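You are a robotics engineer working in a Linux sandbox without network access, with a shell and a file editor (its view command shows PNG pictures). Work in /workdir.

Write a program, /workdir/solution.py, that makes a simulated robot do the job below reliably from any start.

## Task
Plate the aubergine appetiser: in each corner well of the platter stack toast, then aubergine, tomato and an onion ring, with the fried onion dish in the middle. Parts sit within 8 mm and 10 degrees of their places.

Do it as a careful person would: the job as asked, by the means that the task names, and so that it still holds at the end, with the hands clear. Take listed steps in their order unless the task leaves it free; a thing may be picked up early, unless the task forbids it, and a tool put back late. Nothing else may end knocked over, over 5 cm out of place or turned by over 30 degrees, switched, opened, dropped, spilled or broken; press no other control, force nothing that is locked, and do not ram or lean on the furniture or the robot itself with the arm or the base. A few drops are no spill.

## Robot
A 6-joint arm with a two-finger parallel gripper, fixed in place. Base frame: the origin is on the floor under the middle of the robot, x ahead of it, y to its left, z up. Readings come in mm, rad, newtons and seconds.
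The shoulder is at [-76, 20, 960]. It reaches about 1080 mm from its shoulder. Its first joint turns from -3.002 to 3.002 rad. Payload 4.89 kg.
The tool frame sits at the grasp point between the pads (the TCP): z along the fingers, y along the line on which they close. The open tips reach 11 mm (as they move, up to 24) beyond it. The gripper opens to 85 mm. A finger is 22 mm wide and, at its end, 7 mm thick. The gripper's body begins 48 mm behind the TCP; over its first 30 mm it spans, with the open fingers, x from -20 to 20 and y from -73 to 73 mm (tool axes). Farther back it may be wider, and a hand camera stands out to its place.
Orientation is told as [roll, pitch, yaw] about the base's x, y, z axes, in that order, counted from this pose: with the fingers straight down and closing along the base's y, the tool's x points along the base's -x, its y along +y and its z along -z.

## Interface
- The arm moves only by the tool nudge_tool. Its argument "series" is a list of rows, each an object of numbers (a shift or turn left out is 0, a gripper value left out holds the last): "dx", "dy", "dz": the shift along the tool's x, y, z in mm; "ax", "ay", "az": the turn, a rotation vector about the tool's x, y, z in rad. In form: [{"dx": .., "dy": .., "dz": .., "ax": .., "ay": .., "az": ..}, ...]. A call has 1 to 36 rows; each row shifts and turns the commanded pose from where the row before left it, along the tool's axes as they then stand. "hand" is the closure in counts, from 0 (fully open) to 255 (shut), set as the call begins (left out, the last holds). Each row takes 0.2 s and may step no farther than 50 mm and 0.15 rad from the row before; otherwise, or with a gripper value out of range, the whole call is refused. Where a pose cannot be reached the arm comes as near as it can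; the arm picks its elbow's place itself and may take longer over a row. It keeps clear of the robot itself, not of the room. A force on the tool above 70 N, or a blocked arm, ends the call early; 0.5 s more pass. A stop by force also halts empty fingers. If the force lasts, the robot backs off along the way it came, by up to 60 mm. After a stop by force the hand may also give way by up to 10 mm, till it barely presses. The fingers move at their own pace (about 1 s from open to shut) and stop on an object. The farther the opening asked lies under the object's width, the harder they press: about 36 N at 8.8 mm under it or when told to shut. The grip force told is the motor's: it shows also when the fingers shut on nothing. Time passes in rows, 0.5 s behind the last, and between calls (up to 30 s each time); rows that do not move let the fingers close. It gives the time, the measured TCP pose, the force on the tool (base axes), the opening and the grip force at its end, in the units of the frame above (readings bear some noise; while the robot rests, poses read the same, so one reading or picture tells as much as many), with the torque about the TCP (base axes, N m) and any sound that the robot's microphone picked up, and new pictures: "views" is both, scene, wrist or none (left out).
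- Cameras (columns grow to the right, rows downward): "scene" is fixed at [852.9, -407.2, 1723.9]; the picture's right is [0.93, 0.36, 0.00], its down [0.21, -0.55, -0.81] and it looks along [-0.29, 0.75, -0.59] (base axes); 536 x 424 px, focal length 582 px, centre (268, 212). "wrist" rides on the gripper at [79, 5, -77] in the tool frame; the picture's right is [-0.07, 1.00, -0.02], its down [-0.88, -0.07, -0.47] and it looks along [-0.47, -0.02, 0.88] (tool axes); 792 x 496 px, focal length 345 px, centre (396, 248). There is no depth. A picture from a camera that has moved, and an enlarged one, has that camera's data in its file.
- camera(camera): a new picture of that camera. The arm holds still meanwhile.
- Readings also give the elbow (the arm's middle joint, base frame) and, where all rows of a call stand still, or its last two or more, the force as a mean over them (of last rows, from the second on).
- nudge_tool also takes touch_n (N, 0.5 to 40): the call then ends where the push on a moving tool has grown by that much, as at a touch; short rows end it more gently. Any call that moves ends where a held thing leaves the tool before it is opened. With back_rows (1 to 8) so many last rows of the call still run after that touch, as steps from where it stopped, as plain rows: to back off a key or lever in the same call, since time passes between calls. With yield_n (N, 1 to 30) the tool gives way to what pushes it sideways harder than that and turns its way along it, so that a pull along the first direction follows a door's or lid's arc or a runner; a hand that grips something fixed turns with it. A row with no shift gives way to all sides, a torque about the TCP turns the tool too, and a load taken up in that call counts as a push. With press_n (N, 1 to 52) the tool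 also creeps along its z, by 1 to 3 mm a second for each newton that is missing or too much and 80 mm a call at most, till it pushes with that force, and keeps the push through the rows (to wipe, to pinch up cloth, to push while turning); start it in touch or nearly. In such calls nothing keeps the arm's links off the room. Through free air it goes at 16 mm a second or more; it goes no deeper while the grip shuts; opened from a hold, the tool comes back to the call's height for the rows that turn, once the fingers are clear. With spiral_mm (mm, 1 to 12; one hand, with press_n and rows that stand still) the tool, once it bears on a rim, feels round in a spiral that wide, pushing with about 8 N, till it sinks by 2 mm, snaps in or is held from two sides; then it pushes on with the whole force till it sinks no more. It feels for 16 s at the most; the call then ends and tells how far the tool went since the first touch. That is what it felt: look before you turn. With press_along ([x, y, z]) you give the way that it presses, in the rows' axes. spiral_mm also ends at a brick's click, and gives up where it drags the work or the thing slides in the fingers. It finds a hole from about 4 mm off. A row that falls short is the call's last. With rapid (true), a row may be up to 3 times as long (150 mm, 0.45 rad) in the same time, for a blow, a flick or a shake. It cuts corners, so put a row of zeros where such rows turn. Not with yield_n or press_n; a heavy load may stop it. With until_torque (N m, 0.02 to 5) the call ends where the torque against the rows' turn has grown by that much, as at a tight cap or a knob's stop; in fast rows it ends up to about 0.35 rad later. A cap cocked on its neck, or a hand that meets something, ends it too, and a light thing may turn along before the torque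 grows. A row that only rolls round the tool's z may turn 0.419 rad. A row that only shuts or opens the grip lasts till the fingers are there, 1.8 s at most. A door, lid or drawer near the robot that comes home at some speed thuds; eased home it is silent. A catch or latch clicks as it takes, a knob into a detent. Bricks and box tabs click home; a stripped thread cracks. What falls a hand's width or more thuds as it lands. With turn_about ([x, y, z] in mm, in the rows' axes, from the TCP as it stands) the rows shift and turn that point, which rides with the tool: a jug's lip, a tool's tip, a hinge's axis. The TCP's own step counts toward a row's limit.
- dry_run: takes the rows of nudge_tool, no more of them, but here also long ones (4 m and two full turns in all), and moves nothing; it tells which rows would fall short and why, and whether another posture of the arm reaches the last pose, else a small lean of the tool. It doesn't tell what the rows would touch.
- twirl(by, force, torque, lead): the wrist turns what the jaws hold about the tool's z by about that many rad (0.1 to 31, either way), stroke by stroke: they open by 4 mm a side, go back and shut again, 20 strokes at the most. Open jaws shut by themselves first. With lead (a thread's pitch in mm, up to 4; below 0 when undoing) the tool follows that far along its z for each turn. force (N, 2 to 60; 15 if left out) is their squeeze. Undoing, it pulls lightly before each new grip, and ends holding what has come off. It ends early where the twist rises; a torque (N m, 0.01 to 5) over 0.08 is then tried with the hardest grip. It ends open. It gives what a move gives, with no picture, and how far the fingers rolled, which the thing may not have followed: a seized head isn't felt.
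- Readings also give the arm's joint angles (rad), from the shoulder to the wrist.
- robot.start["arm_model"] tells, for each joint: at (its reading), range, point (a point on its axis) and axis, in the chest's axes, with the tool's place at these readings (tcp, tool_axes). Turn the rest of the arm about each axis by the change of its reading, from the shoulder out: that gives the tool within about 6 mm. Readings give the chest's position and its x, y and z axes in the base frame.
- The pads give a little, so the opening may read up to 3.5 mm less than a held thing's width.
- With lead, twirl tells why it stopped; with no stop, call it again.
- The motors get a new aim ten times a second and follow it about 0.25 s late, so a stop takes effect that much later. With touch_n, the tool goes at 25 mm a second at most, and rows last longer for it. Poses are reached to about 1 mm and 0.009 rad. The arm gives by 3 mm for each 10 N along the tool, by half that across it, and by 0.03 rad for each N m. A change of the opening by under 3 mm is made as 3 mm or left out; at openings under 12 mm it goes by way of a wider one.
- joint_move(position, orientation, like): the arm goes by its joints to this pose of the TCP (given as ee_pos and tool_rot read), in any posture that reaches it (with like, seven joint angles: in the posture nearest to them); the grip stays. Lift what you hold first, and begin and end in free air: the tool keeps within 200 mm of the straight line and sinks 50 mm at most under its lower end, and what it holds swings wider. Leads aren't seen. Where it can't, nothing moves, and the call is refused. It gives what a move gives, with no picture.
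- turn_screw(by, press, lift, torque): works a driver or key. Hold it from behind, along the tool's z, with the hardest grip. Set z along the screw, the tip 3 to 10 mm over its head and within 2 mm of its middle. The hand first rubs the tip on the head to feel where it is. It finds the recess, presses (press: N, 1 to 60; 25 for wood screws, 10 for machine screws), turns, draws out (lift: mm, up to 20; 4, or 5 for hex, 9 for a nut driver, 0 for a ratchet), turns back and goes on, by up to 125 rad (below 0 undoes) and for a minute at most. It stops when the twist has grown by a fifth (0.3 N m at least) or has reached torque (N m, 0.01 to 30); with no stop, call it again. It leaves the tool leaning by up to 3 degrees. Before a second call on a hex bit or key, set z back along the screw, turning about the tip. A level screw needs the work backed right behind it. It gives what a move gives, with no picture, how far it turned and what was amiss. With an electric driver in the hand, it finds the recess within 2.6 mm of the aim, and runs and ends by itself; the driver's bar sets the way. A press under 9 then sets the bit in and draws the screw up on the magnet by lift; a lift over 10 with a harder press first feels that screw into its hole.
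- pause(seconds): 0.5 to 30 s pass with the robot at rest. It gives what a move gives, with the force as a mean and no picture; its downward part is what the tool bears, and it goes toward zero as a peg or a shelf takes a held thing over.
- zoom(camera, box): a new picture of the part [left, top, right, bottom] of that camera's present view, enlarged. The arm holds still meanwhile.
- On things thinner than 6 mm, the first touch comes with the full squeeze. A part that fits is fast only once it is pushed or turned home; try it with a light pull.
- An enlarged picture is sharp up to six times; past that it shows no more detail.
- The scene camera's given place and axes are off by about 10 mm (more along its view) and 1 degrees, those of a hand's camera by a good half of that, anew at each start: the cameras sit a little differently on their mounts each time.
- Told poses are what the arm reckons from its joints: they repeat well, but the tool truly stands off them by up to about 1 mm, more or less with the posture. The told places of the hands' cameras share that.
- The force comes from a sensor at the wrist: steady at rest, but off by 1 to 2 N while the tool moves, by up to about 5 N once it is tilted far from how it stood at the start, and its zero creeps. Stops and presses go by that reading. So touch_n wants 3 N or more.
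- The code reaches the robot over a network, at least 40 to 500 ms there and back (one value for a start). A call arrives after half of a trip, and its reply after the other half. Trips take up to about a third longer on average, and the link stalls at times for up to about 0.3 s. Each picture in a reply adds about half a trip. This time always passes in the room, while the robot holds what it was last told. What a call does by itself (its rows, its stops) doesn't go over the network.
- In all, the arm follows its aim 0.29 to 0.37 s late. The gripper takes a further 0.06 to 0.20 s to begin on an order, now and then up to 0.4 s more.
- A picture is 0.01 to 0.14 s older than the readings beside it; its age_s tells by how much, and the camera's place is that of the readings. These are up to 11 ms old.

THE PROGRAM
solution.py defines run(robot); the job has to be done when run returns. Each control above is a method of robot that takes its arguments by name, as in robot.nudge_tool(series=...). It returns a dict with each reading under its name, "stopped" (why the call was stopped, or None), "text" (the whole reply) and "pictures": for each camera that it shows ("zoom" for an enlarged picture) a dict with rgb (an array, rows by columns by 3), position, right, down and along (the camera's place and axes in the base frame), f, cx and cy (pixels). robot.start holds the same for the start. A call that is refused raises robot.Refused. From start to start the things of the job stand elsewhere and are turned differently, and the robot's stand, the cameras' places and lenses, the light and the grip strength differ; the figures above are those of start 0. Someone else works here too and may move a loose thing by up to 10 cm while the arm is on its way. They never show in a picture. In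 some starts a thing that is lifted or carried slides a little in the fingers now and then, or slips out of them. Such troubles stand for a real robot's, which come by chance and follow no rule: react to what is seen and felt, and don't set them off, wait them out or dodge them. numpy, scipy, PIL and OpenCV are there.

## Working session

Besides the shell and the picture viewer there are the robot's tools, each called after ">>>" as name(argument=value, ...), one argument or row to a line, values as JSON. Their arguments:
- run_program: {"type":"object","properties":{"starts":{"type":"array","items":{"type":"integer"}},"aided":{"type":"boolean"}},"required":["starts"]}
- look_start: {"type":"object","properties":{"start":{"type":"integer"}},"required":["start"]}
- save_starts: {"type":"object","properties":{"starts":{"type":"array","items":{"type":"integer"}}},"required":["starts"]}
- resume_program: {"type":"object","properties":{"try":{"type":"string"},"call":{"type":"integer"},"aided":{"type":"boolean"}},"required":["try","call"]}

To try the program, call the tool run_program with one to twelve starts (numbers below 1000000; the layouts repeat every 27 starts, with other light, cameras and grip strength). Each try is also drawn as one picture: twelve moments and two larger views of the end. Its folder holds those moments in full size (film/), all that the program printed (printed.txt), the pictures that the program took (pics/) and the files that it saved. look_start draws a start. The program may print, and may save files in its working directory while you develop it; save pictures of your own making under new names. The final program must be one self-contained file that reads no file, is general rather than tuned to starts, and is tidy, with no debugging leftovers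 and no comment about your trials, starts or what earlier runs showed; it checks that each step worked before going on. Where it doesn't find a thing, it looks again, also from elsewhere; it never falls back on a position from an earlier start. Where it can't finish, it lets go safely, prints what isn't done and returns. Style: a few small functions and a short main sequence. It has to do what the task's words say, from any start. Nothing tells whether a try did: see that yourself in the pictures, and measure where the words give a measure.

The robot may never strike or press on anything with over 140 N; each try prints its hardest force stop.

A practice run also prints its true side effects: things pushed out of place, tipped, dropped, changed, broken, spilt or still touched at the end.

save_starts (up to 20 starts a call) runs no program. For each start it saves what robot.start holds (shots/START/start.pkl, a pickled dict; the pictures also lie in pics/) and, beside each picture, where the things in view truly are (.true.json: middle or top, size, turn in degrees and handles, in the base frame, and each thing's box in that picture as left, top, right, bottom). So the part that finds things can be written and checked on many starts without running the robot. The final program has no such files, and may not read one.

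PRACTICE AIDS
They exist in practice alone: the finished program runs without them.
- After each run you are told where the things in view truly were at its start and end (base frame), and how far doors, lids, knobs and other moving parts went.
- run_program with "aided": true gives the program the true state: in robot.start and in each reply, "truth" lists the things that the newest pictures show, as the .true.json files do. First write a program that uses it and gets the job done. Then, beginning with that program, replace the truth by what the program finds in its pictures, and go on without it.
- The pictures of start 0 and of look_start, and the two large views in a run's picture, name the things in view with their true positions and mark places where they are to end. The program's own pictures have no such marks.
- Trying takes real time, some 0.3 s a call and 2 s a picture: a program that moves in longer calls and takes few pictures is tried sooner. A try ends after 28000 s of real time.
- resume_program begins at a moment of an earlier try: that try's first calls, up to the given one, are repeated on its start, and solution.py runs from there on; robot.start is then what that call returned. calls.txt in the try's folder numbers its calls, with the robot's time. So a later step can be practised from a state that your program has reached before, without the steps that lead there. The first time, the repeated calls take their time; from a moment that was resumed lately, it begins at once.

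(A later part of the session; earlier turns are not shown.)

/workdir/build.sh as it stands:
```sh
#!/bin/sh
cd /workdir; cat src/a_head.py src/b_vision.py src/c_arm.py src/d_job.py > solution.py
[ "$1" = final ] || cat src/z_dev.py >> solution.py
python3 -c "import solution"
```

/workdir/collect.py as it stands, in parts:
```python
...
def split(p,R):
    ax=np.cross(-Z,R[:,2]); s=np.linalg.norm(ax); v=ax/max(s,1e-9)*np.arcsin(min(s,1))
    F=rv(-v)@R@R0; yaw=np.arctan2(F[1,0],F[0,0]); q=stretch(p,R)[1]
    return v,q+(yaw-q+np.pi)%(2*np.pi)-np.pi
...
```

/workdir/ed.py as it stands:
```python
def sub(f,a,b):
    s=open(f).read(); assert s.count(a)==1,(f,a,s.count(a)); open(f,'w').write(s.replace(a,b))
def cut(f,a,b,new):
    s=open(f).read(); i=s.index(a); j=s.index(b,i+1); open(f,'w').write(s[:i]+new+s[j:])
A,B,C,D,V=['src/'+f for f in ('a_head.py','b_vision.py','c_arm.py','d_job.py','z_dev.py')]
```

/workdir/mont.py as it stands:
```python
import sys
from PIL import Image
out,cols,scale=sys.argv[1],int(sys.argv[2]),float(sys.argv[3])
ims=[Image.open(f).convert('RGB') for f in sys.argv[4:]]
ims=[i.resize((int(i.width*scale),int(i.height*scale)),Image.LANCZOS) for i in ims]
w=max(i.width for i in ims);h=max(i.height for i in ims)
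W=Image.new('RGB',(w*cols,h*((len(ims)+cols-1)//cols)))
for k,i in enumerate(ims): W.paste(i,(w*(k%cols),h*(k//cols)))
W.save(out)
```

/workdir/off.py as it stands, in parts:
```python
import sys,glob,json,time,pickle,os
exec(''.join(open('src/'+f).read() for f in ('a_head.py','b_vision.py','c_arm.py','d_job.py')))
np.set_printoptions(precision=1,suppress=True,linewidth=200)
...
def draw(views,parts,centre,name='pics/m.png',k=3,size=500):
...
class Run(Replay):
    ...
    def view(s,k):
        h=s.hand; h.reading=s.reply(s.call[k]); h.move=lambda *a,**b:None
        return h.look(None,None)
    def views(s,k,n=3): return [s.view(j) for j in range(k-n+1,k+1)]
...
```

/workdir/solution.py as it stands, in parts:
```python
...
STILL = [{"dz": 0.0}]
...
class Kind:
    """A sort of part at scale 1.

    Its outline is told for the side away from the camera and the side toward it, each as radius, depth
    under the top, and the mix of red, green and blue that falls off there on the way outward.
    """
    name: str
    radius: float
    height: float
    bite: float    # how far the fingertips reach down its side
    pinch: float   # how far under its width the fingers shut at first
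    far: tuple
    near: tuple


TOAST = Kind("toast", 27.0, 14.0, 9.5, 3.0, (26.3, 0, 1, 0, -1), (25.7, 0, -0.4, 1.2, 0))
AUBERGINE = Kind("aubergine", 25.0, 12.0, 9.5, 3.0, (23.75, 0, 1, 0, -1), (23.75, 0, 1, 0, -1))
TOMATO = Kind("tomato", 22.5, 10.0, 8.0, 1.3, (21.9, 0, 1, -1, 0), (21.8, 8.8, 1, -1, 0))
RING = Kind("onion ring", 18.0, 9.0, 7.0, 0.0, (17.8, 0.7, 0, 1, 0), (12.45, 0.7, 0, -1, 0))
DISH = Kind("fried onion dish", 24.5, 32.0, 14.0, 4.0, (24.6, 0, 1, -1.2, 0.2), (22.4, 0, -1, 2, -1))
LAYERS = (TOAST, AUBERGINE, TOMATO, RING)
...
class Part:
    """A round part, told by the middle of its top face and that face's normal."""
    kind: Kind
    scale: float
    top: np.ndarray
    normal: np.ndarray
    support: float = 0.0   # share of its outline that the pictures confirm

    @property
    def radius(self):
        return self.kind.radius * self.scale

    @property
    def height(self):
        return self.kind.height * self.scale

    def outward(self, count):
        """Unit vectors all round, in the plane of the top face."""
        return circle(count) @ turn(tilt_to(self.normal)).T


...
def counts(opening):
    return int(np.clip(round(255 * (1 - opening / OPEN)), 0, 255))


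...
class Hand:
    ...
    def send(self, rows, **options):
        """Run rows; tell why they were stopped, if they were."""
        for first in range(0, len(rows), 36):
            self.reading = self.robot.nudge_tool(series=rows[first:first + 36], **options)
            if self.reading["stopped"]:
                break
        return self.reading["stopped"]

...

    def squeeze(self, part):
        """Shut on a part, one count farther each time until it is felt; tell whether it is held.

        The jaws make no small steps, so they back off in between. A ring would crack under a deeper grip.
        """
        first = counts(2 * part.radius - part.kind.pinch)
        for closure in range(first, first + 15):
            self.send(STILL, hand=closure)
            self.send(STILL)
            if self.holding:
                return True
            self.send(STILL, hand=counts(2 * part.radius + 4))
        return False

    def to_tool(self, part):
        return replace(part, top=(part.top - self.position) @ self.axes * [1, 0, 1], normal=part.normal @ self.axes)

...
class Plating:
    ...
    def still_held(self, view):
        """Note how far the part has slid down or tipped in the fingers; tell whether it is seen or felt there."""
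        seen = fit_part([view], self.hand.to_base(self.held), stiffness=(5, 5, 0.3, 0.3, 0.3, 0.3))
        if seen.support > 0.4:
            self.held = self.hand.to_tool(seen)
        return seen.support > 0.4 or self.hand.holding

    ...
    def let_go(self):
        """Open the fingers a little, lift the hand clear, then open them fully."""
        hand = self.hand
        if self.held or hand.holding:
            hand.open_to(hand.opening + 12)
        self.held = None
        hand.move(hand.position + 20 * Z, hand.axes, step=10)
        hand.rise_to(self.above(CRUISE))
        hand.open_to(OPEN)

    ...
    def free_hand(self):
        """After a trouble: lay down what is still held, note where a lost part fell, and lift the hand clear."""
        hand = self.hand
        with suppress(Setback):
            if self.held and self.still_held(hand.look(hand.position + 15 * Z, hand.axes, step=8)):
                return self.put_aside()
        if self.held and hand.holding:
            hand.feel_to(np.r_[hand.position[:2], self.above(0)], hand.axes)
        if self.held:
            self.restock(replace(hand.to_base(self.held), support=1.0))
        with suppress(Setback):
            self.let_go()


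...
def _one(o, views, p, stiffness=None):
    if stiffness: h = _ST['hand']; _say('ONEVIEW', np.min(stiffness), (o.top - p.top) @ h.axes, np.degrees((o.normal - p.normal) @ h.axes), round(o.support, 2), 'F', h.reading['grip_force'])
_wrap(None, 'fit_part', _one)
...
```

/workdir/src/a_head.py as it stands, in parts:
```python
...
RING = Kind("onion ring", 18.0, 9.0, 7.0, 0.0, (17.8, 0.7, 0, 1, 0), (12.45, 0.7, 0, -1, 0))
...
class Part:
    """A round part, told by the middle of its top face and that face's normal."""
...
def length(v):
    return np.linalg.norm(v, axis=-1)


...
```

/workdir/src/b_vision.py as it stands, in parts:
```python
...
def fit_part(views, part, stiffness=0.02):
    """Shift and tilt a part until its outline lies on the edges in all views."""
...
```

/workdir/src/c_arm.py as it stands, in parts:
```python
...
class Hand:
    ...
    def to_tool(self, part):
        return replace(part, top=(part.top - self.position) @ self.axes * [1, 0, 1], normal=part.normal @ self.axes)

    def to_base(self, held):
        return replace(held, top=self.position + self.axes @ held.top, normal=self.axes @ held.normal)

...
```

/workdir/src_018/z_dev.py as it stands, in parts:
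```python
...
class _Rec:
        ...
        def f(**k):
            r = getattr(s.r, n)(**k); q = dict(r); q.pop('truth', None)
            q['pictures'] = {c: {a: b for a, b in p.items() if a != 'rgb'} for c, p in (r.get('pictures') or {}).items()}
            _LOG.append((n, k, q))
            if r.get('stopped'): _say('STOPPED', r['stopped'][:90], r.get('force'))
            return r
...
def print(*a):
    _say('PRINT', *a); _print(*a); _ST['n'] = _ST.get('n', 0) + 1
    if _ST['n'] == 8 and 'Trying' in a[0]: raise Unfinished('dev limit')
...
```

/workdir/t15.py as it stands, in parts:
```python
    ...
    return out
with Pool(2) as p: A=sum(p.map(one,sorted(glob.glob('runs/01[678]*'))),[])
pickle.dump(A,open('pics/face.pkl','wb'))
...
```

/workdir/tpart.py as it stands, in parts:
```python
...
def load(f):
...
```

View /workdir/runs/020_start26/film.png

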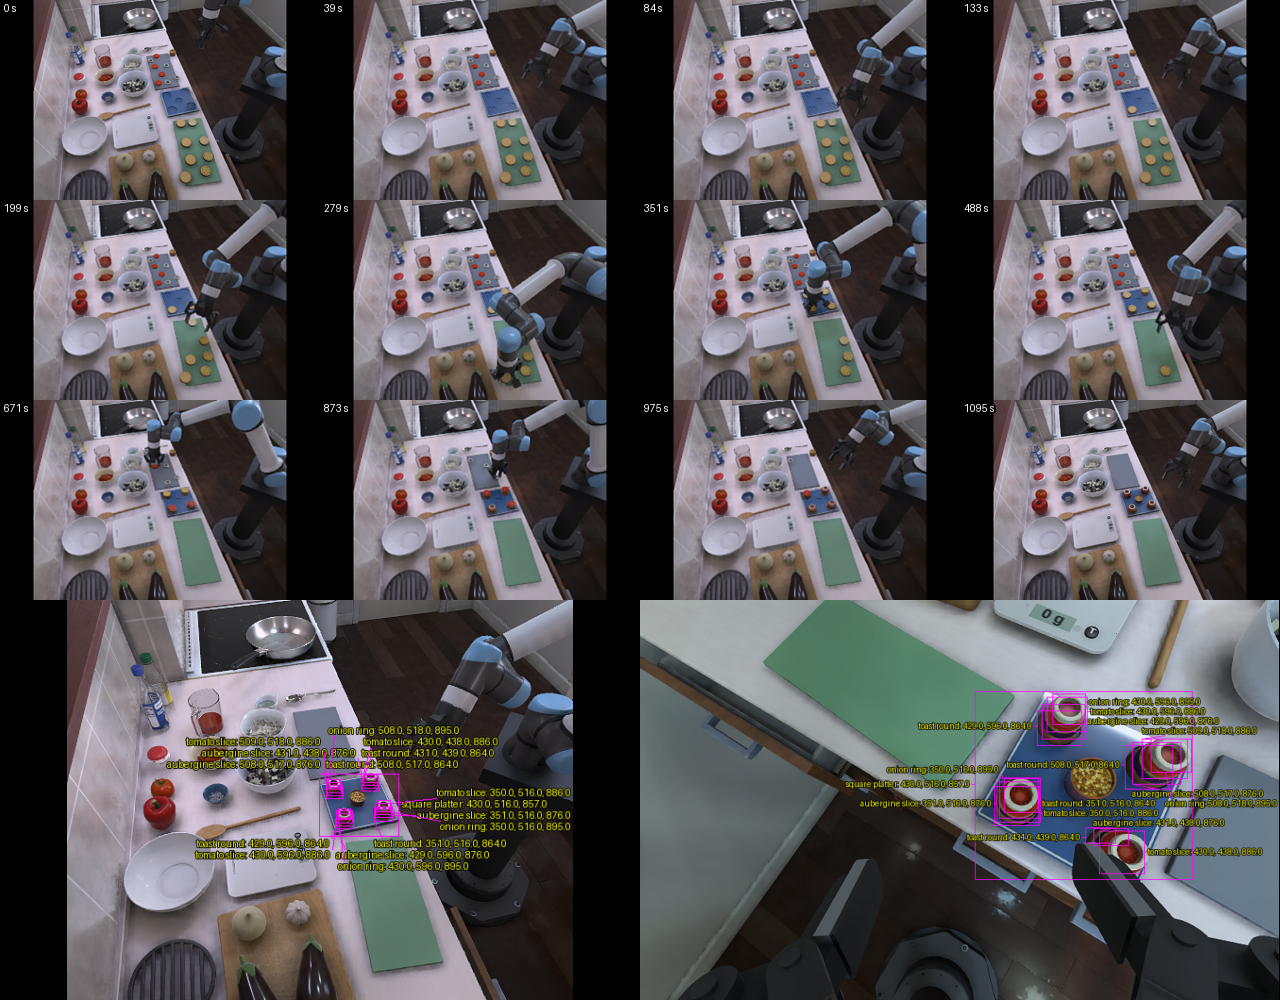

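```bash
cd /workdir && grep -B9 -A6 "PRINT Trying" runs/020_start22/events.txt | cut -c1-170; echo; tail -14 runs/020_start22/events.txt | cut -c1-170; for s in 35 36 50; do echo; grep -B6 -A4 "PRINT Trying" runs/020_start$s/events.txt | cut -c1-170; done
python3 - <<'E'
import pickle
for d,a,b in (('020_start26',268,284),('020_start50',310,324),('020_start22',400,418)):
    s,L=pickle.load(open(f'runs/{d}/log.pkl','rb')); print(d)
    for i in range(a,b): n,k,r=L[i]; print(' ',i,len(k['series']),k.get('hand'),r['grip_width'],r['grip_force'],r['ee_pos'][2],'STOP' if r['stopped'] else '')
E
```

```text
[391|p146] FEEL [-0.4  0.1 -0.1] [0.4, -0.2, 0.6] 1.2
[398|p149] ONEVIEW 0.02 [-0.2 -0.4 -0.1] [0.1 0.2 0.1] 0.95 F 0.0
[398|p149] INSPECT [603.3 550.3] 15 strays [] oni:0.4/-0.5/2/1.00 oni:1.0/-0.7/4/1.00 tom:0.9/-0.8/1/0.99 oni:2.0/-1.7/2/0.88
[401|p152] MEASURE onion [762.3 209.2 872.5] t1 s1.00 shift [-0.3 -0.2  0.5] 630
[401|p152] GRASP lean 0.0 gap 5.0 post [647.1   0.1  -0.9] bite 6.7 crowd 1.5
[403|p153] ONEVIEW 1.0 [-0.4  0.1 -0.4] [0.7 0.1 0. ] 1.0 F 0.0
[405|p153] FEEL [ 0.2  0.8 -0.3] [0.3, -0.4, 1.1] 0.0
[413|p153] SQUEEZE onion 34.4 34.4 0.8 [0.6, -0.5, 0.9]
[417|p154] ONEVIEW 0.3 [ 0.2 -0.1  3.9] [-20.4  -0.6   3.6] 0.34 F 0.0
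[417|p154] PRINT Trying again: the onion ring slipped out of the fingers
[418|p155] ONEVIEW 0.3 [-0.  -0.  -0.2] [ 0.1 -0.5  0. ] 0.12 F 0.9
[421|p156] ONEVIEW 0.3 [-0.   0.  -0.4] [0.4 0.1 0. ] 0.69 F 0.7
[423|p156] FEEL [-0.5 -0.   0.1] [0.4, -0.3, 1.9] 0.8
[430|p159] ONEVIEW 0.02 [-0.2 -0.4 -0.1] [0.1 0.2 0.1] 0.94 F 0.1
[430|p159] INSPECT [603.2 550.3] 15 strays [] oni:0.4/-0.6/2/1.00 tom:0.9/-1.1/1/0.99 oni:0.8/-0.7/4/0.96 oni:2.1/-2.0/2/0.79
[433|p162] MEASURE onion [534.5 689.3 872.2] t0 s1.00 shift [-0.5 -0.   0.3] 1177

[458|p167] INSPECT [603.4 550.3] 16 strays [] oni:0.2/-1.6/1/1.00 oni:0.3/-0.7/2/1.00 oni:1.0/-1.4/5/0.97 oni:2.0/-2.1/1/0.88
[461|p170] MEASURE fried [755.1 125.  894.2] t2 s0.98 shift [-0.4 -0.3 -0.1] 193
[461|p170] GRASP lean 0.0 gap 5.0 post [612.2  -0.   -1.4] bite 13.4 crowd 0.0
[463|p171] ONEVIEW 1.0 [-0.3  0.3 -0.5] [1.1 1.1 0. ] 1.0 F 0.1
[465|p171] FEEL [-0.1 -0.2  0.5] [0.6, -0.1, 0.8] 0.1
[467|p171] SQUEEZE fried 46.8 47.2 18.4 [0.6, -0.2, 3.4]
[471|p172] ONEVIEW 0.3 [-0.3  0.  -3.2] [-0.7  0.7  0. ] 0.78 F 16.7
[471|p172] CONFIRM False [ 0.5 -0.1]
[473|p172] STOPPED stopped in row 4: the force on the tool changed by as much as was asked; the commanded pos [-0.9, 2.0, -0.5]
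[474|p172] STOPPED stopped in row 4: the force on the tool changed by as much as was asked; the commanded pos [0.1, 0.6, -0.1]
[474|p172] FEEL [0.2 0.4 3.3] [0.1, 0.6, -0.1] 17.1
[481|p175] INSPECT [603.6 550. ] 17 strays [] oni:0.5/-0.2/1/1.00 oni:0.2/-1.1/1/0.99 oni:0.9/-0.0/2/0.91 fri:0.6/0.2/3/0.91 oni:2.2/-1.3/2/0.84
[481|p175] PRINT The appetiser is plated.
[481|p175] CPU 179

[45|p31] MEASURE toast [313.3 840.7 878. ] t1 s0.99 shift [-0.7  0.4 -0.3] 2030
[45|p31] GRASP lean 0.0 gap 5.0 post [787.2   1.1  -1.1] bite 8.8 crowd 0.0
[47|p32] ONEVIEW 1.0 [0.2 0.  0.2] [-0.3  0.   0. ] 1.0 F 0.0
[49|p32] FEEL [0.2 0.4 0. ] [0.3, 0.1, -0.5] 0.0
[51|p32] SQUEEZE toast 50.2 48.8 3.5 [0.6, -0.3, 1.2]
[54|p32] STOPPED stopped in row 9: the held thing left the tool; the commanded pose is now the measured one [0.3, 0.2, -0.3]
[54|p32] PRINT Trying again: stopped in row 9: the held thing left the tool; the commanded pose is now the measured one
[55|p33] ONEVIEW 0.3 [ 0.1 -0.   0.5] [3.3 0.5 0.1] 0.12 F 0.0
[61|p36] ONEVIEW 0.02 [ 0.   0.1 -0. ] [-0.1 -0.1 -0.1] 1.0 F 0.0
[61|p36] ONEVIEW 0.02 [-0.1  0.  -0.1] [-0.1  0.1 -0.1] 0.92 F 0.0
[61|p36] ONEVIEW 0.02 [-0.1  0.1 -0. ] [ 0.  -0.1  0. ] 0.96 F 0.0

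[273|p112] ONEVIEW 0.02 [ 0.2 -0.2  0.2] [-0.  0. -0.] 0.9 F 0.1
[273|p112] INSPECT [589.9 485.2] 11 strays [] aub:0.6/-0.8/0/1.00 tom:0.7/-1.2/1/1.00 tom:0.9/-1.0/0/1.00 tom:1.1/-1.1/1/0.91
[276|p115] ONEVIEW 0.02 [-0.1 -0.1 -0. ] [0. 0. 0.] 1.0 F 0.0
[276|p115] MEASURE tomat [331.8 785.3 879.6] t0 s1.00 shift [-0.  -0.3  0.9] 484
[276|p115] GRASP lean 0.0 gap 5.0 post [739.8   1.1  -1.3] bite 7.6 crowd 0.0
[278|p116] ONEVIEW 1.0 [0. 0. 0.] [-0. -0.  0.] 0.0 F 0.1
[278|p116] PRINT Trying again: the tomato has moved or is hidden
[284|p119] ONEVIEW 0.02 [-0.2  0.2 -0.2] [ 0.1 -0.1  0.1] 0.97 F 0.1
[284|p119] ONEVIEW 0.02 [0.  0.4 0.1] [ 0.  -0.1  0. ] 1.0 F 0.1
[284|p119] ONEVIEW 0.02 [-0.1 -0.1 -0. ] [0.  0.1 0. ] 0.99 F 0.1
[284|p119] ONEVIEW 0.02 [ 0.1 -0.4  0.1] [-0.  0. -0.] 0.88 F 0.1
--
[475|p165] MEASURE fried [759.   99.8 896.4] t13 s1.00 shift [-0.7 -0.2  0.5] 253
[475|p165] GRASP lean 0.0 gap 5.0 post [565.6  -0.1  -1.3] bite 13.3 crowd 0.0
[477|p166] ONEVIEW 1.0 [ 0.2  0.1 -0.1] [0.3 0.6 0. ] 0.9 F 0.1
[479|p166] FEEL [-0.2 -0.7 -0.2] [0.4, 0.7, 0.0] 0.1
[481|p166] SQUEEZE fried 46.7 46.4 16.0 [0.2, 0.8, -0.1]
[483|p166] STOPPED stopped in row 5: the held thing left the tool; the commanded pose is now the measured one [-0.7, 0.4, 0.0]
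[483|p166] PRINT Trying again: stopped in row 5: the held thing left the tool; the commanded pose is now the measured one
[484|p167] ONEVIEW 0.3 [-0.  -0.1  0.5] [-1.1 -0.5  0. ] 0.03 F 0.0
[490|p170] INSPECT [589.9 485.1] 16 strays [] oni:0.3/-1.4/2/1.00 oni:0.6/-0.7/1/0.99 oni:0.6/-0.9/0/0.95 oni:0.6/-1.0/0/0.94
[496|p176] MEASURE fried [721.5  74.5 892.5] t2 s1.00 shift [-33.2 -22.8 -90.2] 253
[496|p176] GRASP lean 0.0 gap 5.0 post [572.2  -0.1  -1.3] bite 13.3 crowd 0.0

[163|p75] MEASURE auber [-31.1 821.5 876.9] t0 s1.00 shift [-0.3 -0.   0.5] 413
[163|p75] GRASP lean 0.0 gap 5.0 post [736.1   1.5  -1.4] bite 9.1 crowd 0.0
[165|p76] ONEVIEW 1.0 [ 0.   0.3 -0.1] [ 0.1 -0.1  0. ] 1.0 F 0.1
[167|p76] FEEL [-0.4  0.6  0.1] [0.3, 0.6, 1.1] 0.1
[169|p76] SQUEEZE auber 48.1 46.8 5.0 [0.2, 0.7, 2.2]
[172|p76] STOPPED stopped in row 5: the held thing left the tool; the commanded pose is now the measured one [0.0, 0.6, 0.2]
[172|p76] PRINT Trying again: stopped in row 5: the held thing left the tool; the commanded pose is now the measured one
[173|p77] ONEVIEW 0.3 [0.  0.  0.7] [-1.6 -2.2  0.1] 0.06 F 0.0
[179|p80] ONEVIEW 0.02 [-0.  -0.1 -0. ] [-0.1 -0.1 -0.1] 1.0 F 0.0
[179|p80] ONEVIEW 0.02 [-0.2  0.  -0.1] [-0.2 -0.1 -0.1] 0.97 F 0.0
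[179|p80] ONEVIEW 0.02 [ 0. -0.  0.] [-0.1  0.1 -0.1] 0.96 F 0.0
020_start26
  268 8 None 52.4 0.0 883.4 
  269 1 134 40.4 0.7 883.6 
  270 1 None 40.4 0.3 883.6 
  271 1 118 45.6 0.1 882.3 
  272 1 135 40.4 0.1 883.0 STOP
  273 1 None 40.4 0.4 883.0 
  274 1 118 46.4 0.0 883.1 
  275 1 136 40.4 0.4 882.9 STOP
  276 1 None 40.4 0.5 882.9 
  277 1 118 46.4 0.0 883.0 
  278 1 137 39.6 1.1 883.2 
  279 1 None 39.6 0.6 883.2 
  280 1 118 45.6 0.1 883.2 
  281 1 138 38.4 1.1 883.6 
  282 1 None 38.4 2.1 883.4 
  283 5 None 38.4 1.0 902.6 
020_start50
  310 5 None 53.2 0.1 910.4 
  311 3 None 53.2 0.0 903.5 
  312 8 None 53.2 0.0 889.9 
  313 1 129 42.4 0.7 890.0 
  314 1 None 42.8 0.2 890.0 
  315 1 113 47.6 0.0 890.0 
  316 1 130 42.0 1.4 890.1 
  317 1 None 42.0 0.0 890.1 
  318 1 113 47.6 0.2 890.1 
  319 1 131 41.6 0.3 889.8 STOP
  320 1 None 41.2 0.1 889.8 
  321 1 113 47.2 0.0 889.8 
  322 1 132 39.6 1.9 890.2 
  323 1 None 39.6 1.7 890.2 
020_start22
  400 6 None 85.1 0.0 986.7 
  401 19 122 44.8 0.1 969.5 
  402 5 None 44.8 0.0 908.7 
  403 3 None 44.8 0.0 901.1 
  404 7 None 44.8 0.0 888.8 
  405 1 152 34.7 0.1 888.9 
  406 1 None 34.7 0.0 888.8 
  407 1 140 38.7 0.1 888.9 
  408 1 153 33.9 0.7 888.9 
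  409 1 None 33.9 0.6 888.9 
  410 1 140 38.1 0.1 888.9 
  411 1 154 34.4 1.0 888.9 
  412 1 None 34.4 0.8 888.9 
  413 5 None 34.4 0.1 909.3 
  414 5 None 34.4 0.2 968.9 
  415 12 None 34.4 0.2 968.6 
  416 4 None 34.4 0.0 948.3 
  417 4 None 34.4 0.9 963.0 
```

```bash
cd /workdir && cat > sq2.py <<'E'
import pickle,glob,re,sys,numpy as np
for d in sorted(sum((glob.glob(f'runs/{p}*') for p in sys.argv[2:]),[])):
    s,L=pickle.load(open(d+'/log.pkl','rb')); ev=open(d+'/events.txt').read().splitlines()
    for n,l in enumerate(ev):
        m=re.match(r'\[(\d+)\|p\d+\] SQUEEZE (\w+) ([\d.]+)',l)
        if not m or m[2]!=sys.argv[1]: continue
        i=int(m[1])-1; w=float(m[3]); j=i
        while len(L[j-1][1]['series'])==1: j-=1
        H=[k for k in range(j,i+1) if 'hand' in L[k][1] and 85*(1-L[k][1]['hand']/255)<w+1]
        nx=next((e for e in ev[n:n+5] if 'ONEVIEW 0.3' in e),'')
        print(d[5:].replace('start',''),' '.join(f"{10*L[k][2]['grip_force']:.0f}/{10*L[k+1][2]['grip_force']:.0f}{'!' if L[k][2]['stopped'] else ''}" for k in H),'w',round(L[i][2]['grip_width']-w,1),re.sub(r' +',' ',nx.split('0.3',1)[-1]))
E
python3 sq2.py onion 020 018_start2; python3 sq2.py tomat 020
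```

```text
018_2 0/0 0/1 0/1 1/1 6/1 2/3 1/1 14/14 w -2.0  [-0. 0. 0.] [-0.2 0.1 0. ] 0.78 F 0.9
018_2 0/1 0/2 1/2 3/6 0/0 11/8 w -1.2  [0. 0. 0.6] [0.2 0.3 0. ] 0.88 F 1.3
018_2 0/0 1/0 1/0 1/1 0/0 1/2 0/0 8/18 w -2.0  [ 0. -0.1 -0. ] [ 0.1 0.2 -0. ] 0.72 F 1.0
018_2 0/1 1/0 0/0 1/1 0/1 0/0 1/1 6/7 w -2.3  [-0. -0.1 -0.2] [ 0.1 -0.2 0. ] 0.62 F 0.4
018_20 2/2 1/1 0/1 1/0 0/0 0/0 1/0 0/0 0/1 7/9 w -3.1  [-0. -0. -0.2] [ 0.3 -0.1 0. ] 0.75 F 1.3
018_20 0/1 0/0 2/0 1/1 0/0 4/9 w -1.8  [0. 0. 0.2] [ 0.7 -0.1 0. ] 0.84 F 0.2
018_20 1/2 1/1 2/0 1/0 1/1 0/0 2/1 0/1 16/13 w -2.1  [ 0. 0. -0.2] [1.9 0.4 0. ] 0.62 F 1.2
018_20 0/0 1/0 1/0 1/0 1/1 0/2 0/1 14/12 w -2.1  [0. 0. 0.1] [1.5 0.1 0.3] 0.59 F 1.2
018_21 0/0 0/0 10/10 w -0.8  [ 0. -0. 0.3] [-0.3 0.3 0. ] 0.84 F 1.4
018_21 1/1 0/1 9/9 w -0.8  [ 0.1 -0.1 1.1] [ 0.6 -0. 0. ] 0.91 F 0.8
018_21 0/0 0/0 1/0 0/2 0/2 11/7 w -1.8  [ 0. -0.2 0.2] [-0.4 0. 0. ] 0.81 F 1.3
018_21 1/1 1/1 1/0 1/2 0/0 1/1 0/1 0/2 17/16 w -2.5  [ 0. -0.1 0.3] [-0.2 -0.2 0. ] 0.78 F 1.5
018_24 1/0 1/0 0/1 0/2 0/1 2/4 0/0 1/0 15/11 w -2.5  [ 0. -0.1 0.2] [-0.1 -0.2 -0. ] 0.81 F 1.8
018_24 9/1 4/2 9/15 w -0.5  [-0. -0. -0.1] [ 0.6 -0.2 0. ] 0.69 F 1.2
018_24 1/0 5/2 0/0 9/14 w -0.9  [-0. -0.2 0. ] [-0.1 0.8 0. ] 0.91 F 1.2
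018_24 1/2 1/1 0/1 0/2 0/1 9/8 w -1.7  [0. 0. 0.] [1.2 0.4 0. ] 0.53 F 1.4
018_25 1/1 1/1 9/13 w -0.9  [-0. 0. 0.] [-0.5 -0.6 0. ] 0.91 F 0.1
018_25 0/0 1/1 1/1 1/1 0/0 13/3 7/13 w -1.7  [0. 0. 0.5] [ 0.7 -0.8 0. ] 0.75 F 1.0
018_25 1/1 1/1 1/2 1/1 0/1 0/1 1/1 14/15 w -2.1  [0. 0.1 0.5] [1.5 0. 0. ] 0.75 F 1.3
018_25 1/0 0/2 0/1 1/1 1/1 1/0 0/1 1/0 0/1 11/11 w -3.0  [-0.1 0. -1. ] [-3.6 -1.1 0.1] 0.31 F 1.1
020_22 0/0 0/0 0/0 2/1 8/10 w -1.1  [ 0.1 0. -1.1] [3.8 0.8 0.5] 0.62 F 1.1
020_22 1/1 0/1 13/8 w -0.8  [-0. -0.1 -0.2] [-0.4 -0.4 0. ] 0.84 F 1.1
020_22 1/0 1/1 0/1 13/12 w -0.8  [ 0. -0.1 -0.3] [2.4 2.4 0.1] 0.81 F 1.5
020_22 1/0 7/6 10/8 w 0.0  [ 0.2 -0.1 3.9] [-20.4 -0.6 3.6] 0.34 F 0.0
020_22 1/0 1/0 11/12 w -0.5  [ 0.2 -0. 3.7] [-20. 0.5 3.6] 0.38 F 1.7
020_26 1/1 0/1 0/0 2/0 0/1 0/0 0/2 0/0 16/18 w -2.5  [-0. 0. -0.2] [ 0.9 -0. 0. ] 0.75 F 1.0
020_26 0/0 1/0 1/1 0/1 13/10 w -1.3  [0. 0.2 0.5] [ 0.3 -0.3 0. ] 0.84 F 1.2
020_26 1/0 1/2 0/2 1/0 11/5 7/3 1/1 15/7 w -2.1  [-0.1 0. -0.6] [-0.1 0.3 0. ] 0.47 F 1.0
020_26 0/3 0/0 0/1 4/14 w -0.9  [0. 0. 0.1] [-0.8 -0.4 0. ] 0.69 F 1.0
020_27 0/1 1/0 0/0 0/0 0/0 8/10 w -1.6  [0. 0. 0.4] [0.5 0.1 0. ] 0.88 F 1.2
020_27 0/0 0/1 1/1 1/1 1/0 7/10 w -1.6  [-0. -0.1 -0.1] [ 0.2 -0.5 0. ] 0.81 F 0.6
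020_27 1/2 1/1 1/1 0/1 0/0 20/8 w -1.6  [-0. -0.1 0. ] [-0.1 -0.5 0. ] 0.88 F 1.7
020_27 0/1 1/2 6/6 10/14 w -0.6  [-0. -0.1 -0.6] [1.4 0.2 0. ] 0.75 F 0.9
020_35 1/0 1/2 0/1 0/0 0/0 0/0 13/10 w -1.9  [-0. -0.1 -0.7] [-1.8 -0.5 -0.2] 0.59 F 1.0
020_35 1/1 1/0 0/5 2/2 11/13 w -1.5  [ 0.1 -0.1 0.8] [ 0.9 -0.7 0. ] 0.84 F 1.1
020_35 6/11 w -0.4  [ 0. -0. -1.] [-1.2 0.2 -0.2] 0.97 F 1.3
020_35 0/0 0/1 8/9 w -0.7  [ 0. -0.2 -0.4] [-0.4 0.3 -0.1] 0.88 F 1.2
020_36 1/1 1/1 0/1 2/0 1/1 1/1 7/5 2/0 1/0 18/17 w -2.3  [-0. 0.1 -0.2] [-0. 0.3 -0. ] 0.56 F 1.7
020_36 0/1 1/1 10/11 w -0.3  [-0. 0. -0.] [0.8 0. 0.1] 0.91 F 1.0
020_36 1/1 0/1 0/1 0/1 1/0 2/0 1/0 1/1 13/13 w -2.3  [0. 0.1 0.2] [ 0.5 -0.4 0. ] 0.78 F 1.5
020_36 0/1 0/0 0/1 1/4 1/1 9/10 w -1.5  [-0. 0. -0.7] [0.1 0.3 0. ] 0.84 F 1.0
020_50 10/9 w 0.2  [ 0. -0. 0.2] [1.8 0.1 0.2] 0.69 F 0.7
020_50 11/7 w -0.2  [0.1 0.1 0.7] [0.4 0.4 0. ] 0.91 F 0.3
020_50 1/1 1/0 0/0 7/17 w -1.0  [0. 0. 0.1] [0.2 0.5 0. ] 0.84 F 1.3
020_50 1/0 1/1 1/0 1/0 1/1 0/1 0/5 0/0 0/0 17/10 w -2.6  [-0.2 0.1 -2.1] [2. 0.8 0. ] 0.78 F 1.4
020_22 10/12 w -0.6  [ 0. -0. 0.4] [-0.3 1.1 0. ] 0.88 F 0.9
020_22 0/7 w -0.6  [-0.1 -0. -0.5] [-0.2 0. 0. ] 0.88 F 0.6
020_22 7/2 21/12 w -3.0  [-0.1 0. 0.1] [-3. -0.5 0.1] 0.62 F 1.4
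020_22 2/7 w -1.4  [-0.1 -0. 0. ] [-1.6 0.2 0. ] 0.88 F 0.1
020_26 5/5 9/16 w -2.8  [-0. 0.1 0.4] [-1.5 -0.4 0. ] 0.72 F 0.8
020_26 6/5 16/14 w -2.8  [0. 0. 0.6] [-0.5 -0.2 0. ] 0.72 F 0.7
020_26 7/3 1/4! 4/5! 11/6 11/21 w -3.2  [-0. 0. 0.2] [-2.1 -0.6 0. ] 0.69 F 1.6
020_26 11/2 11/11 w -0.8  [-0. 0.1 0.4] [-1. -0.4 0. ] 0.88 F 0.3
020_27 4/8 w -0.9  [-0. -0. 0.2] [-1.7 0.2 0. ] 0.88 F 0.2
020_27 11/3 7/5 7/4 7/10 w -2.2  [-0. -0. 0.1] [-1. 0.3 0. ] 0.88 F 0.8
020_27 11/7 w -0.9  [-0. -0.1 -0. ] [-0.9 0.3 0. ] 0.88 F 0.7
020_27 7/4 13/6 10/7 w -1.3  [-0. -0. 0.2] [-0.9 0.4 0. ] 0.88 F 0.2
020_35 3/3 7/7 w -1.2  [-0.1 -0. -0.3] [-0.4 0.7 0. ] 0.78 F 0.7
020_35 11/2 7/8 w -0.5  [ 0. -0.1 1.3] [-1.2 1.5 -0.1] 0.91 F 0.8
020_35 2/7 w -0.5  [ 0. -0.1 0.6] [-1. 0.2 0. ] 0.88 F 0.5
020_35 1/1 7/4 12/14 w -0.8  [-0.1 -0.1 0.4] [-1.4 1.6 -0.6] 0.84 F 1.1
020_36 7/5 8/8 w -1.2  [-0.1 0. -0.3] [-1. 0.4 0. ] 0.88 F 1.0
020_36 8/9 w -1.2  [-0.1 0. -0.1] [-1.1 -0.1 0. ] 0.84 F 0.3
020_36 6/11 w -1.2  [-0.1 0. -0.4] [-1.1 -0.2 0. ] 0.84 F 1.8
020_36 6/4 8/7 w -0.9  [-0. 0. 0.] [-0.9 0. 0. ] 0.88 F 0.3
020_50 2/3 6/6 0/9! w -1.7  [-0. 0. 0.5] [-1.9 0.1 0. ] 0.81 F 0.9
020_50 14/14 w -2.9  [-0. 0. 0.5] [-1.7 0.7 0. ] 0.72 F 1.2
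020_50 6/10 w -0.9  [ 0. -0.1 0.8] [-0.5 0.2 -0. ] 0.91 F 0.2
020_50 7/2 14/0 3/1! 19/17 w -3.7  [-0. -0. 0.5] [-2. 0.3 0. ] 0.69 F 1.0
```

```bash
cd /workdir && grep -h -A1 "ONEVIEW 0.3" runs/01[78]*/events.txt runs/020*/events.txt | python3 -c "
import sys,re
L=[l for l in sys.stdin if not l.startswith('--')]
for a,b in zip(L,L[1:]):
    m=re.search(r'ONEVIEW 0.3 \[(.*?)\] \[(.*?)\] ([\d.]+) F ([\d.]+)',a)
    if m and (float(m[3])<.5 or max(abs(float(x)) for x in m[2].split())>6 or abs(float(m[1].split()[2]))>2.5): print(re.sub(' +',' ',m[0][12:]),'|',b.split('] ',1)[1][:28].strip())
"; cat > t20.py <<'E'
exec(open('off.py').read())
R=Run('020_start22'); out=[]
for k in (146,154,155,172):
    v=R.view(k); out.append(draw([v],[],R.hand.position-14*Z,None,k=2.2,size=400))
cv2.imwrite('pics/m.png',np.hstack(out)[...,::-1])
E
python3 t20.py
```

```text
[ 0.7 -0.2 0.3] [ 1.1 -0.5 0. ] 0.12 F 0.1 | INSPECT [538.1 536.9] 3 stra
[ 2.6 -0. 2.6] [-4.1 0.1 0.1] 0.72 F 3.0 | CONFIRM False [0.6 0.5]
[0.1 0.2 0.1] [-0.1 0. 0. ] 0.47 F 1.2 | CONFIRM False [-0.1 -0.1]
[-1.6 -1. -1.7] [3.1 1.9 0.1] 0.22 F 0.1 | INSPECT [542.5 535.8] 0 stra
[-0.6 -0.1 -0.3] [-1. -0.2 0. ] 0.09 F 0.0 | CLOSE [440.1 526.  879.3] fa
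[-0. -0. -0.] [-0.1 0. 0. ] 0.0 F 0.0 | INSPECT [605.9 425.8] 7 stra
[ 0.2 -0. 2.7] [-5.6 0.4 0.3] 0.69 F 1.5 | ONEVIEW 0.3 [ 0.1 -0.   0.5]
[-0.1 -0. -1.8] [ 5.5 -0.1 0.3] 0.28 F 0.0 | INSPECT [606.1 425.9] 10 str
[0.2 0. 3. ] [-2.1 -0.3 0. ] 0.69 F 1.4 | ONEVIEW 0.3 [0.1 0.  0.7] [
[-0. 0. -0.1] [-0. 0.4 -0. ] 0.03 F 0.1 | INSPECT [507.  617.5] 6 stra
[0. 0. 0.1] [-0.3 -0.1 -0. ] 0.06 F 0.0 | INSPECT [503.1 631.4] 10 str
[0. 0. 0.2] [-0.2 -0. 0. ] 0.06 F 0.1 | PRINT Trying again: the toma
[ 0. -0. 0.1] [-0.1 0.1 -0. ] 0.03 F 0.0 | CLOSE [577.4 473.3 898. ] fa
[ 0. -0. 0.1] [-0.2 0. -0. ] 0.03 F 0.0 | PRINT Trying again: the toma
[-0. -0. -0.1] [0.1 0.2 0. ] 0.09 F 0.1 | INSPECT [603.3 550.2] 11 str
[ 0. -0. 0.1] [-0.1 0.1 0. ] 0.03 F 0.0 | PRINT Trying again: the toma
[0. 0. 0.] [ 0. -0.1 -0. ] 0.03 F 0.0 | INSPECT [603.4 550.2] 11 str
[ 0. -0. 0.] [0. 0. 0.] 0.0 F 0.0 | PRINT Trying again: the toma
[0. 0. 0.2] [-0.2 -0.1 0. ] 0.06 F 0.1 | CLOSE [577.1 473.5 898. ] fa
[-0. 0. 0.] [-0.1 -0.2 0. ] 0.03 F 0.0 | CLOSE [577.2 473.6 898. ] fa
[-0.1 0. -1. ] [-3.6 -1.1 0.1] 0.31 F 1.1 | CONFIRM False [-0.3 -0.5]
[-0.1 0.1 -0.2] [-4. -4.2 0.3] 0.47 F 1.2 | CONFIRM False [-0.7  0.5]
[-0.1 0.1 -0.4] [-3.5 -4.2 0.3] 0.44 F 1.1 | CONFIRM False [-0.7  0.8]
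[-0.1 0. -0.2] [-3.1 -2.8 0.1] 0.41 F 1.6 | CONFIRM False [-0.5  0.8]
[-0.1 0.1 -1.1] [-1.6 -4.6 0.2] 0.41 F 0.5 | CONFIRM False [-0.4  0.6]
[-0.1 0.1 -0.5] [-2.1 -3.9 0.2] 0.38 F 0.4 | PRINT Trying again: the toma
[-0.1 0.1 -0.6] [-2.1 -3.8 0.2] 0.41 F 0.5 | ONEVIEW 0.3 [-0.   0.   0.1]
[-0.7 0. 2. ] [-5.6 -1.3 -2. ] 0.28 F 0.6 | PRINT Trying again: the toma
[-0.7 0. 2.1] [-6. -1.2 -2.2] 0.34 F 0.8 | ONEVIEW 0.3 [-0.7  0.   2. ]
[-0.7 0. 2. ] [-5.7 -1.1 -2.1] 0.25 F 1.2 | STOPPED stopped in row 6: th
[-0. -0.1 0.1] [-0.3 0.2 -0.1] 0.06 F 0.0 | CLOSE [525.3 592.9 888. ] fa
[0.2 0. 3.7] [-18.5 -0. 3.2] 0.38 F 1.6 | CONFIRM False [-0.5  0.3]
[ 0.2 -0.1 3.9] [-20.4 -0.6 3.6] 0.34 F 0.0 | PRINT Trying again: the onio
[-0. -0. -0.2] [ 0.1 -0.5 0. ] 0.12 F 0.9 | ONEVIEW 0.3 [-0.   0.  -0.4]
[ 0.2 -0. 3.7] [-20. 0.5 3.6] 0.38 F 1.7 | CONFIRM False [ 0.8 -0.3]
[-0.3 0. -3.2] [-0.7 0.7 0. ] 0.78 F 16.7 | CONFIRM False [ 0.5 -0.1]
[-0.1 0. -0.6] [-0.1 0.3 0. ] 0.47 F 1.0 | CONFIRM False [-0.5 -0.1]
[ 0.1 -0. 0.5] [3.3 0.5 0.1] 0.12 F 0.0 | ONEVIEW 0.02 [ 0.   0.1 -0.
[-0. -0.1 0.5] [-1.1 -0.5 0. ] 0.03 F 0.0 | INSPECT [589.9 485.1] 16 str
[0. 0. 0.7] [-1.6 -2.2 0.1] 0.06 F 0.0 | ONEVIEW 0.02 [-0.  -0.1 -0.
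```

View /workdir/pics/m.png

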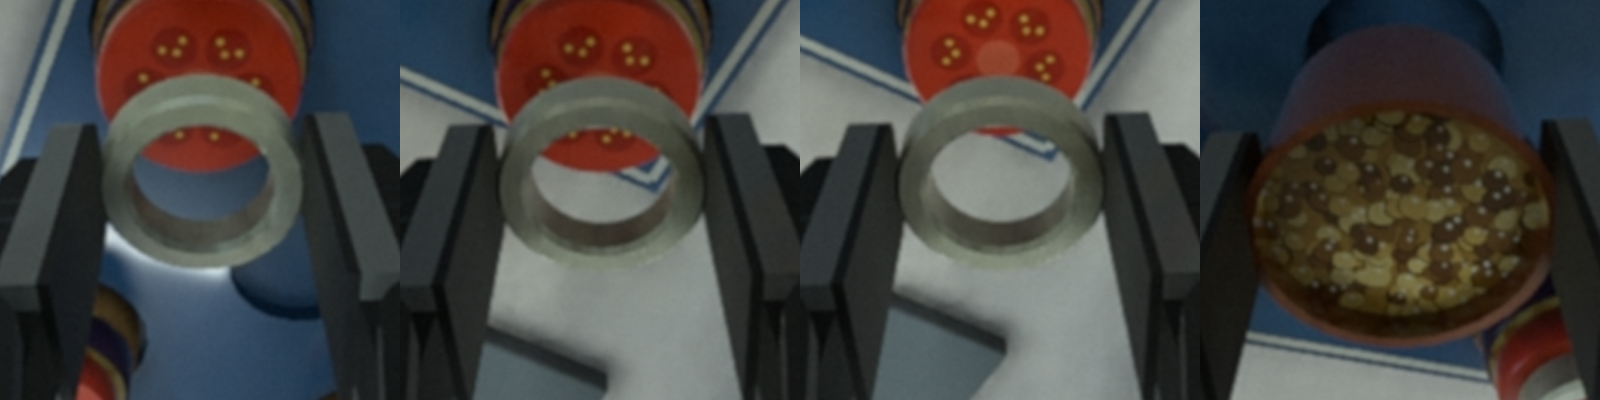

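```bash
cd /workdir && cat > t21.py <<'E'
exec(open('off.py').read().replace("'d_job.py')))","'d_job.py')).replace('    seen = np.isfinite(fall).all(1)','    fall = np.maximum(fall, -REV[0]*fall)\\n    seen = np.isfinite(fall).all(1)'))"))
import re
from multiprocessing import Pool
cv2.setNumThreads(1); REV=[-1]
def one(d):
    REV[0]=-1; R=Run(d[5:]); ev=open(d+'/events.txt').read().splitlines(); out=[]; held=None; part=None
    for l in ev:
        m=re.match(r'\[(\d+)\|p(\d+)\] (\w+) (.*)',l)
        if not m: continue
        i,K=int(m[1]),int(m[2])
        if m[3]=='MEASURE':
            part=None; held=None; c=np.array(re.search(r'\[(.*?)\]',m[4])[1].split(),float); ring=m[4].startswith('onion')
            part=Part(RING,R.pl[4],c,Z)
            if ring:
                V=R.views(K); F=[]
                for REV[0] in (-1,.5): F.append(fit_part(V,replace(part,top=c+[2,-2,4])))
                part=F[0]; out.append(('M',d[5:],K,[length(F[0].top-F[1].top),np.degrees(length(F[0].normal-F[1].normal)),F[0].support,F[1].support]))
        if m[3]=='SQUEEZE' and part: R.hand.reading=R.L[i-1][2]; held=R.hand.to_tool(part)
        if m[3]=='ONEVIEW' and m[4].startswith('0.3') and held:
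            lost=float(m[4].split()[-3])<.15 and float(m[4].split()[-1])<.2
            if not ring and not lost: continue
            v=R.view(K); g=R.hand.to_base(held); o=[]
            for REV[0] in (-1,.5): f=fit_part([v],g,stiffness=(5,5,.3,.3,.3,.3)); o+=[length(f.top-g.top),np.degrees(length(f.normal-g.normal)),f.support]
            out.append(('L' if lost else 'H',d[5:],K,o))
    return out
with Pool(2) as p: A=sum(p.map(one,sorted(glob.glob('runs/01[678]*')+glob.glob('runs/020*'))),[])
for w in 'MHL':
    F=np.array([a[3] for a in A if a[0]==w]); print(w,len(F),' | '.join('/'.join(f"{x:.2f}" for x in np.percentile(c,[0,5,50,95,100])) for c in F.T))
for a in A:
    if a[0]=='H' and (a[3][2]<.5 or a[3][5]<.55 or a[3][4]>5) or a[0]=='M' and a[3][0]>.7: print(a[:3],np.round(a[3],2).tolist())
E
time python3 t21.py
```

```text
M 123 0.00/0.00/0.00/0.48/3.74 | 0.00/0.00/0.00/4.29/18.81 | 0.82/0.96/1.00/1.00/1.00 | 0.64/0.84/1.00/1.00/1.00
H 134 0.06/0.09/0.39/1.23/3.90 | 0.05/0.21/0.69/3.56/20.56 | 0.12/0.42/0.81/0.91/1.00 | 0.06/0.10/0.50/1.41/2.58 | 0.02/0.21/0.78/8.20/10.25 | 0.31/0.59/0.81/0.94/1.00
L 19 0.18/0.34/0.77/2.55/2.60 | 0.39/0.40/0.99/4.24/4.33 | 0.03/0.05/0.14/0.21/0.21 | 0.13/0.23/0.88/2.76/2.77 | 0.24/0.31/1.03/3.92/4.16 | 0.03/0.06/0.12/0.26/0.37
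('H', '016_start1', 123) [0.61, 1.13, 0.56, 0.57, 6.63, 0.72]
('H', '016_start1', 147) [0.23, 0.53, 0.84, 1.07, 6.59, 0.72]
('H', '016_start3', 133) [1.14, 4.12, 0.47, 0.89, 6.9, 0.72]
('H', '016_start5', 141) [1.31, 6.31, 0.34, 0.58, 4.34, 0.62]
('H', '016_start5', 149) [0.23, 0.89, 0.44, 0.77, 6.63, 0.59]
('H', '016_start5', 151) [0.82, 2.26, 0.28, 0.75, 6.9, 0.56]
('H', '017_start15', 139) [0.26, 0.57, 0.5, 2.09, 9.35, 0.56]
('H', '017_start16', 125) [0.86, 0.98, 0.56, 0.63, 7.03, 0.75]
('H', '017_start9', 139) [0.29, 0.41, 0.5, 0.88, 6.38, 0.75]
('H', '018_start20', 161) [0.1, 1.33, 0.59, 2.21, 8.68, 0.62]
('H', '018_start24', 133) [0.06, 0.68, 0.69, 1.66, 8.3, 0.66]
('H', '018_start24', 149) [0.07, 1.67, 0.5, 1.49, 6.04, 0.72]
('H', '018_start25', 162) [1.0, 3.81, 0.31, 0.07, 10.25, 0.31]
('H', '018_start8', 160) [3.76, 18.78, 0.38, 1.18, 7.29, 0.66]
('M', '018_start9', 138) [2.75, 17.66, 0.96, 0.74]
('M', '018_start9', 154) [2.19, 18.54, 0.94, 0.73]
('H', '018_start9', 156) [0.88, 0.45, 0.84, 0.75, 7.79, 0.69]
('M', '020_start22', 125) [2.12, 16.19, 0.99, 0.73]
('H', '020_start22', 154) [3.9, 20.56, 0.34, 1.18, 8.29, 0.59]
('H', '020_start22', 155) [0.21, 0.56, 0.12, 1.29, 7.63, 0.5]
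('H', '020_start22', 156) [0.33, 0.51, 0.69, 1.17, 6.66, 0.62]
('H', '020_start22', 164) [3.76, 20.2, 0.38, 0.89, 7.38, 0.69]
('H', '020_start26', 145) [0.63, 0.32, 0.47, 0.58, 7.08, 0.56]
('H', '020_start27', 152) [0.56, 1.37, 0.75, 0.59, 5.78, 0.72]
('M', '020_start35', 140) [3.74, 18.81, 0.82, 0.64]
('M', '020_start36', 141) [2.76, 16.81, 0.98, 0.66]
('M', '020_start36', 157) [2.58, 16.33, 0.96, 0.69]
('H', '020_start36', 159) [0.7, 0.3, 0.84, 1.09, 8.15, 0.59]
('H', '020_start50', 140) [0.22, 1.93, 0.69, 2.33, 8.58, 0.81]
('H', '020_start50', 142) [0.39, 1.77, 0.84, 2.58, 8.55, 0.82]
real	0m28.215s
user	0m35.992s
sys	0m1.726s
```

```bash
cd /workdir && cp -r src src_020 && cat > e.py <<'E'
exec(open('ed.py').read())
sub(A,"    pinch: float   # how far under its width the fingers shut at first\n","    pinch: float   # how far under its width the fingers shut at first\n    grip: float    # the force, in N, at which they go no farther\n")
sub(A,"27.0, 14.0, 9.5, 3.0,","27.0, 14.0, 9.5, 3.0, 0.6,")
sub(A,"25.0, 12.0, 9.5, 3.0,","25.0, 12.0, 9.5, 3.0, 0.6,")
sub(A,"8.0, 1.3,","8.0, 1.3, 0.25,")
sub(A,"9.0, 7.0, 0.0,","9.0, 7.0, 0.0, 0.6,")
sub(A,"14.0, 4.0,","14.0, 4.0, 0.6,")
sub(C,'''    @property
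    def holding(self):
        return self.reading["grip_force"] > 0.6

''','')
cut(C,"    def squeeze(","    def to_tool",'''    def grips(self, force=0.25):
        """Whether the fingers press on something, by the mean of two readings."""
        first = self.reading["grip_force"]
        self.send(STILL)
        return first + self.reading["grip_force"] > 2 * force

    def squeeze(self, part):
        """Shut on a part, one count farther each time until it is felt; tell whether it is held.

        The jaws make no small steps, so they back off in between. A deeper grip would crush soft parts.
        """
        first = counts(2 * part.radius - part.kind.pinch)
        for closure in range(first, first + 15):
            self.send(STILL, hand=closure)
            if self.grips(part.kind.grip):
                return True
            self.send(STILL, hand=counts(2 * part.radius + 4))
        return False

''')
sub(D,"""        if seen.support > 0.4:
            self.held = self.hand.to_tool(seen)
        return seen.support > 0.4 or self.hand.holding""","""        if seen.support > 0.55:
            self.held = self.hand.to_tool(seen)
        return seen.support > 0.3 or self.hand.grips()""")
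sub(D,"if self.held or hand.holding:","if self.held or hand.grips():")
sub(D,"if self.held and hand.holding:","if self.held and hand.grips():")
sub(V,"    if stiffness: h","    if stiffness and np.min(stiffness) > .1: h")
E
python3 e.py && ./build.sh final && grep -n holding solution.py; awk 'length>120{print FILENAME": "FNR": "$0}' src/[a-d]_*.py; grep -B5 -A3 "a finger met" runs/018_start{9,25}/events.txt | cut -c1-200
```

```text
src/a_head.py: 25:                         for x, y, z in ((13, -1, 2), (13, 9, 2), (13, -2, -45), (15, 28, -40), (21, 45, -70), (21, -8, -70))])
src/c_arm.py: 186:             extra = crowding(raised, axes, width, width + 2 * gap, obstacles) + 3 * (5 - gap) + 3 * lift ** 2 + 30 * sunk
src/d_job.py: 123:         parts = [p for p in find_parts(views, self.platter, self.platter[:3], 130, goals) if on_platter(p, self.platter)]
runs/018_start9/events.txt-[163|p75] GRASP lean 0.0 gap 5.0 post [615.5   0.9  -0.9] bite 9.0 crowd 0.9
runs/018_start9/events.txt-[165|p76] ONEVIEW 1.0 [-0.2 -0.6  0. ] [-0.6  0.2  0. ] 1.0 F 0.1
runs/018_start9/events.txt-[167|p76] STOPPED stopped in row 9: the force on the tool changed by as much as was asked; the commanded pos [-0.4, 0.7, 0.7]
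runs/018_start9/events.txt-[168|p76] STOPPED stopped in row 3: the force on the tool changed by as much as was asked; the commanded pos [-0.6, 0.1, 1.1]
runs/018_start9/events.txt-[168|p76] FEEL [0.3 0.  3.9] [-0.6, 0.1, 1.1] 0.0
runs/018_start9/events.txt:[168|p76] PRINT Trying again: a finger met something beside the aubergine
runs/018_start9/events.txt-[174|p79] INSPECT [590.4 485.2] 6 strays [] aub:0.7/-1.1/1/0.98 aub:2.2/-2.1/1/0.97 toa:1.4/-1.8/1/0.96 toa:0.7/0.3/2/0.95
runs/018_start9/events.txt-[177|p82] MEASURE auber [373.8 635.  872.7] t1 s1.00 shift [ 0.1 -0.1 -0.1] 3123
runs/018_start9/events.txt-[177|p82] GRASP lean 0.2 gap 5.0 post [561.4   0.9  -2.7] bite 9.0 crowd 0.3
--
runs/018_start25/events.txt-[412|p153] GRASP lean 0.0 gap 5.0 post [621.7   0.1  -1.4] bite 7.5 crowd 0.1
runs/018_start25/events.txt-[414|p154] ONEVIEW 1.0 [-0.2  0.2 -0.1] [ 0.1 -0.1 -0. ] 0.94 F 0.1
runs/018_start25/events.txt-[416|p154] STOPPED stopped in row 8: the force on the tool changed by as much as was asked; the commanded pos [-0.1, -0.3, 1.2]
runs/018_start25/events.txt-[417|p154] STOPPED stopped in row 3: the force on the tool changed by as much as was asked; the commanded pos [-0.1, 0.1, 1.6]
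runs/018_start25/events.txt-[417|p154] FEEL [0.3 0.4 3.7] [-0.1, 0.1, 1.6] 0.1
runs/018_start25/events.txt:[417|p154] PRINT Trying again: a finger met something beside the onion ring
runs/018_start25/events.txt-[423|p157] INSPECT [557.2 607.1] 15 strays [] oni:0.7/-0.3/1/1.00 oni:0.2/-0.2/1/0.99 tom:0.4/-0.5/2/0.95 oni:0.8/-0.8/2/0.89
runs/018_start25/events.txt-[426|p160] MEASURE onion [746.9 194.4 874.9] t1 s0.98 shift [0.1 0.2 0.2] 1123
runs/018_start25/events.txt-[426|p160] GRASP lean 0.0 gap 5.0 post [621.8   0.1   0.6] bite 7.5 crowd 2.5
```

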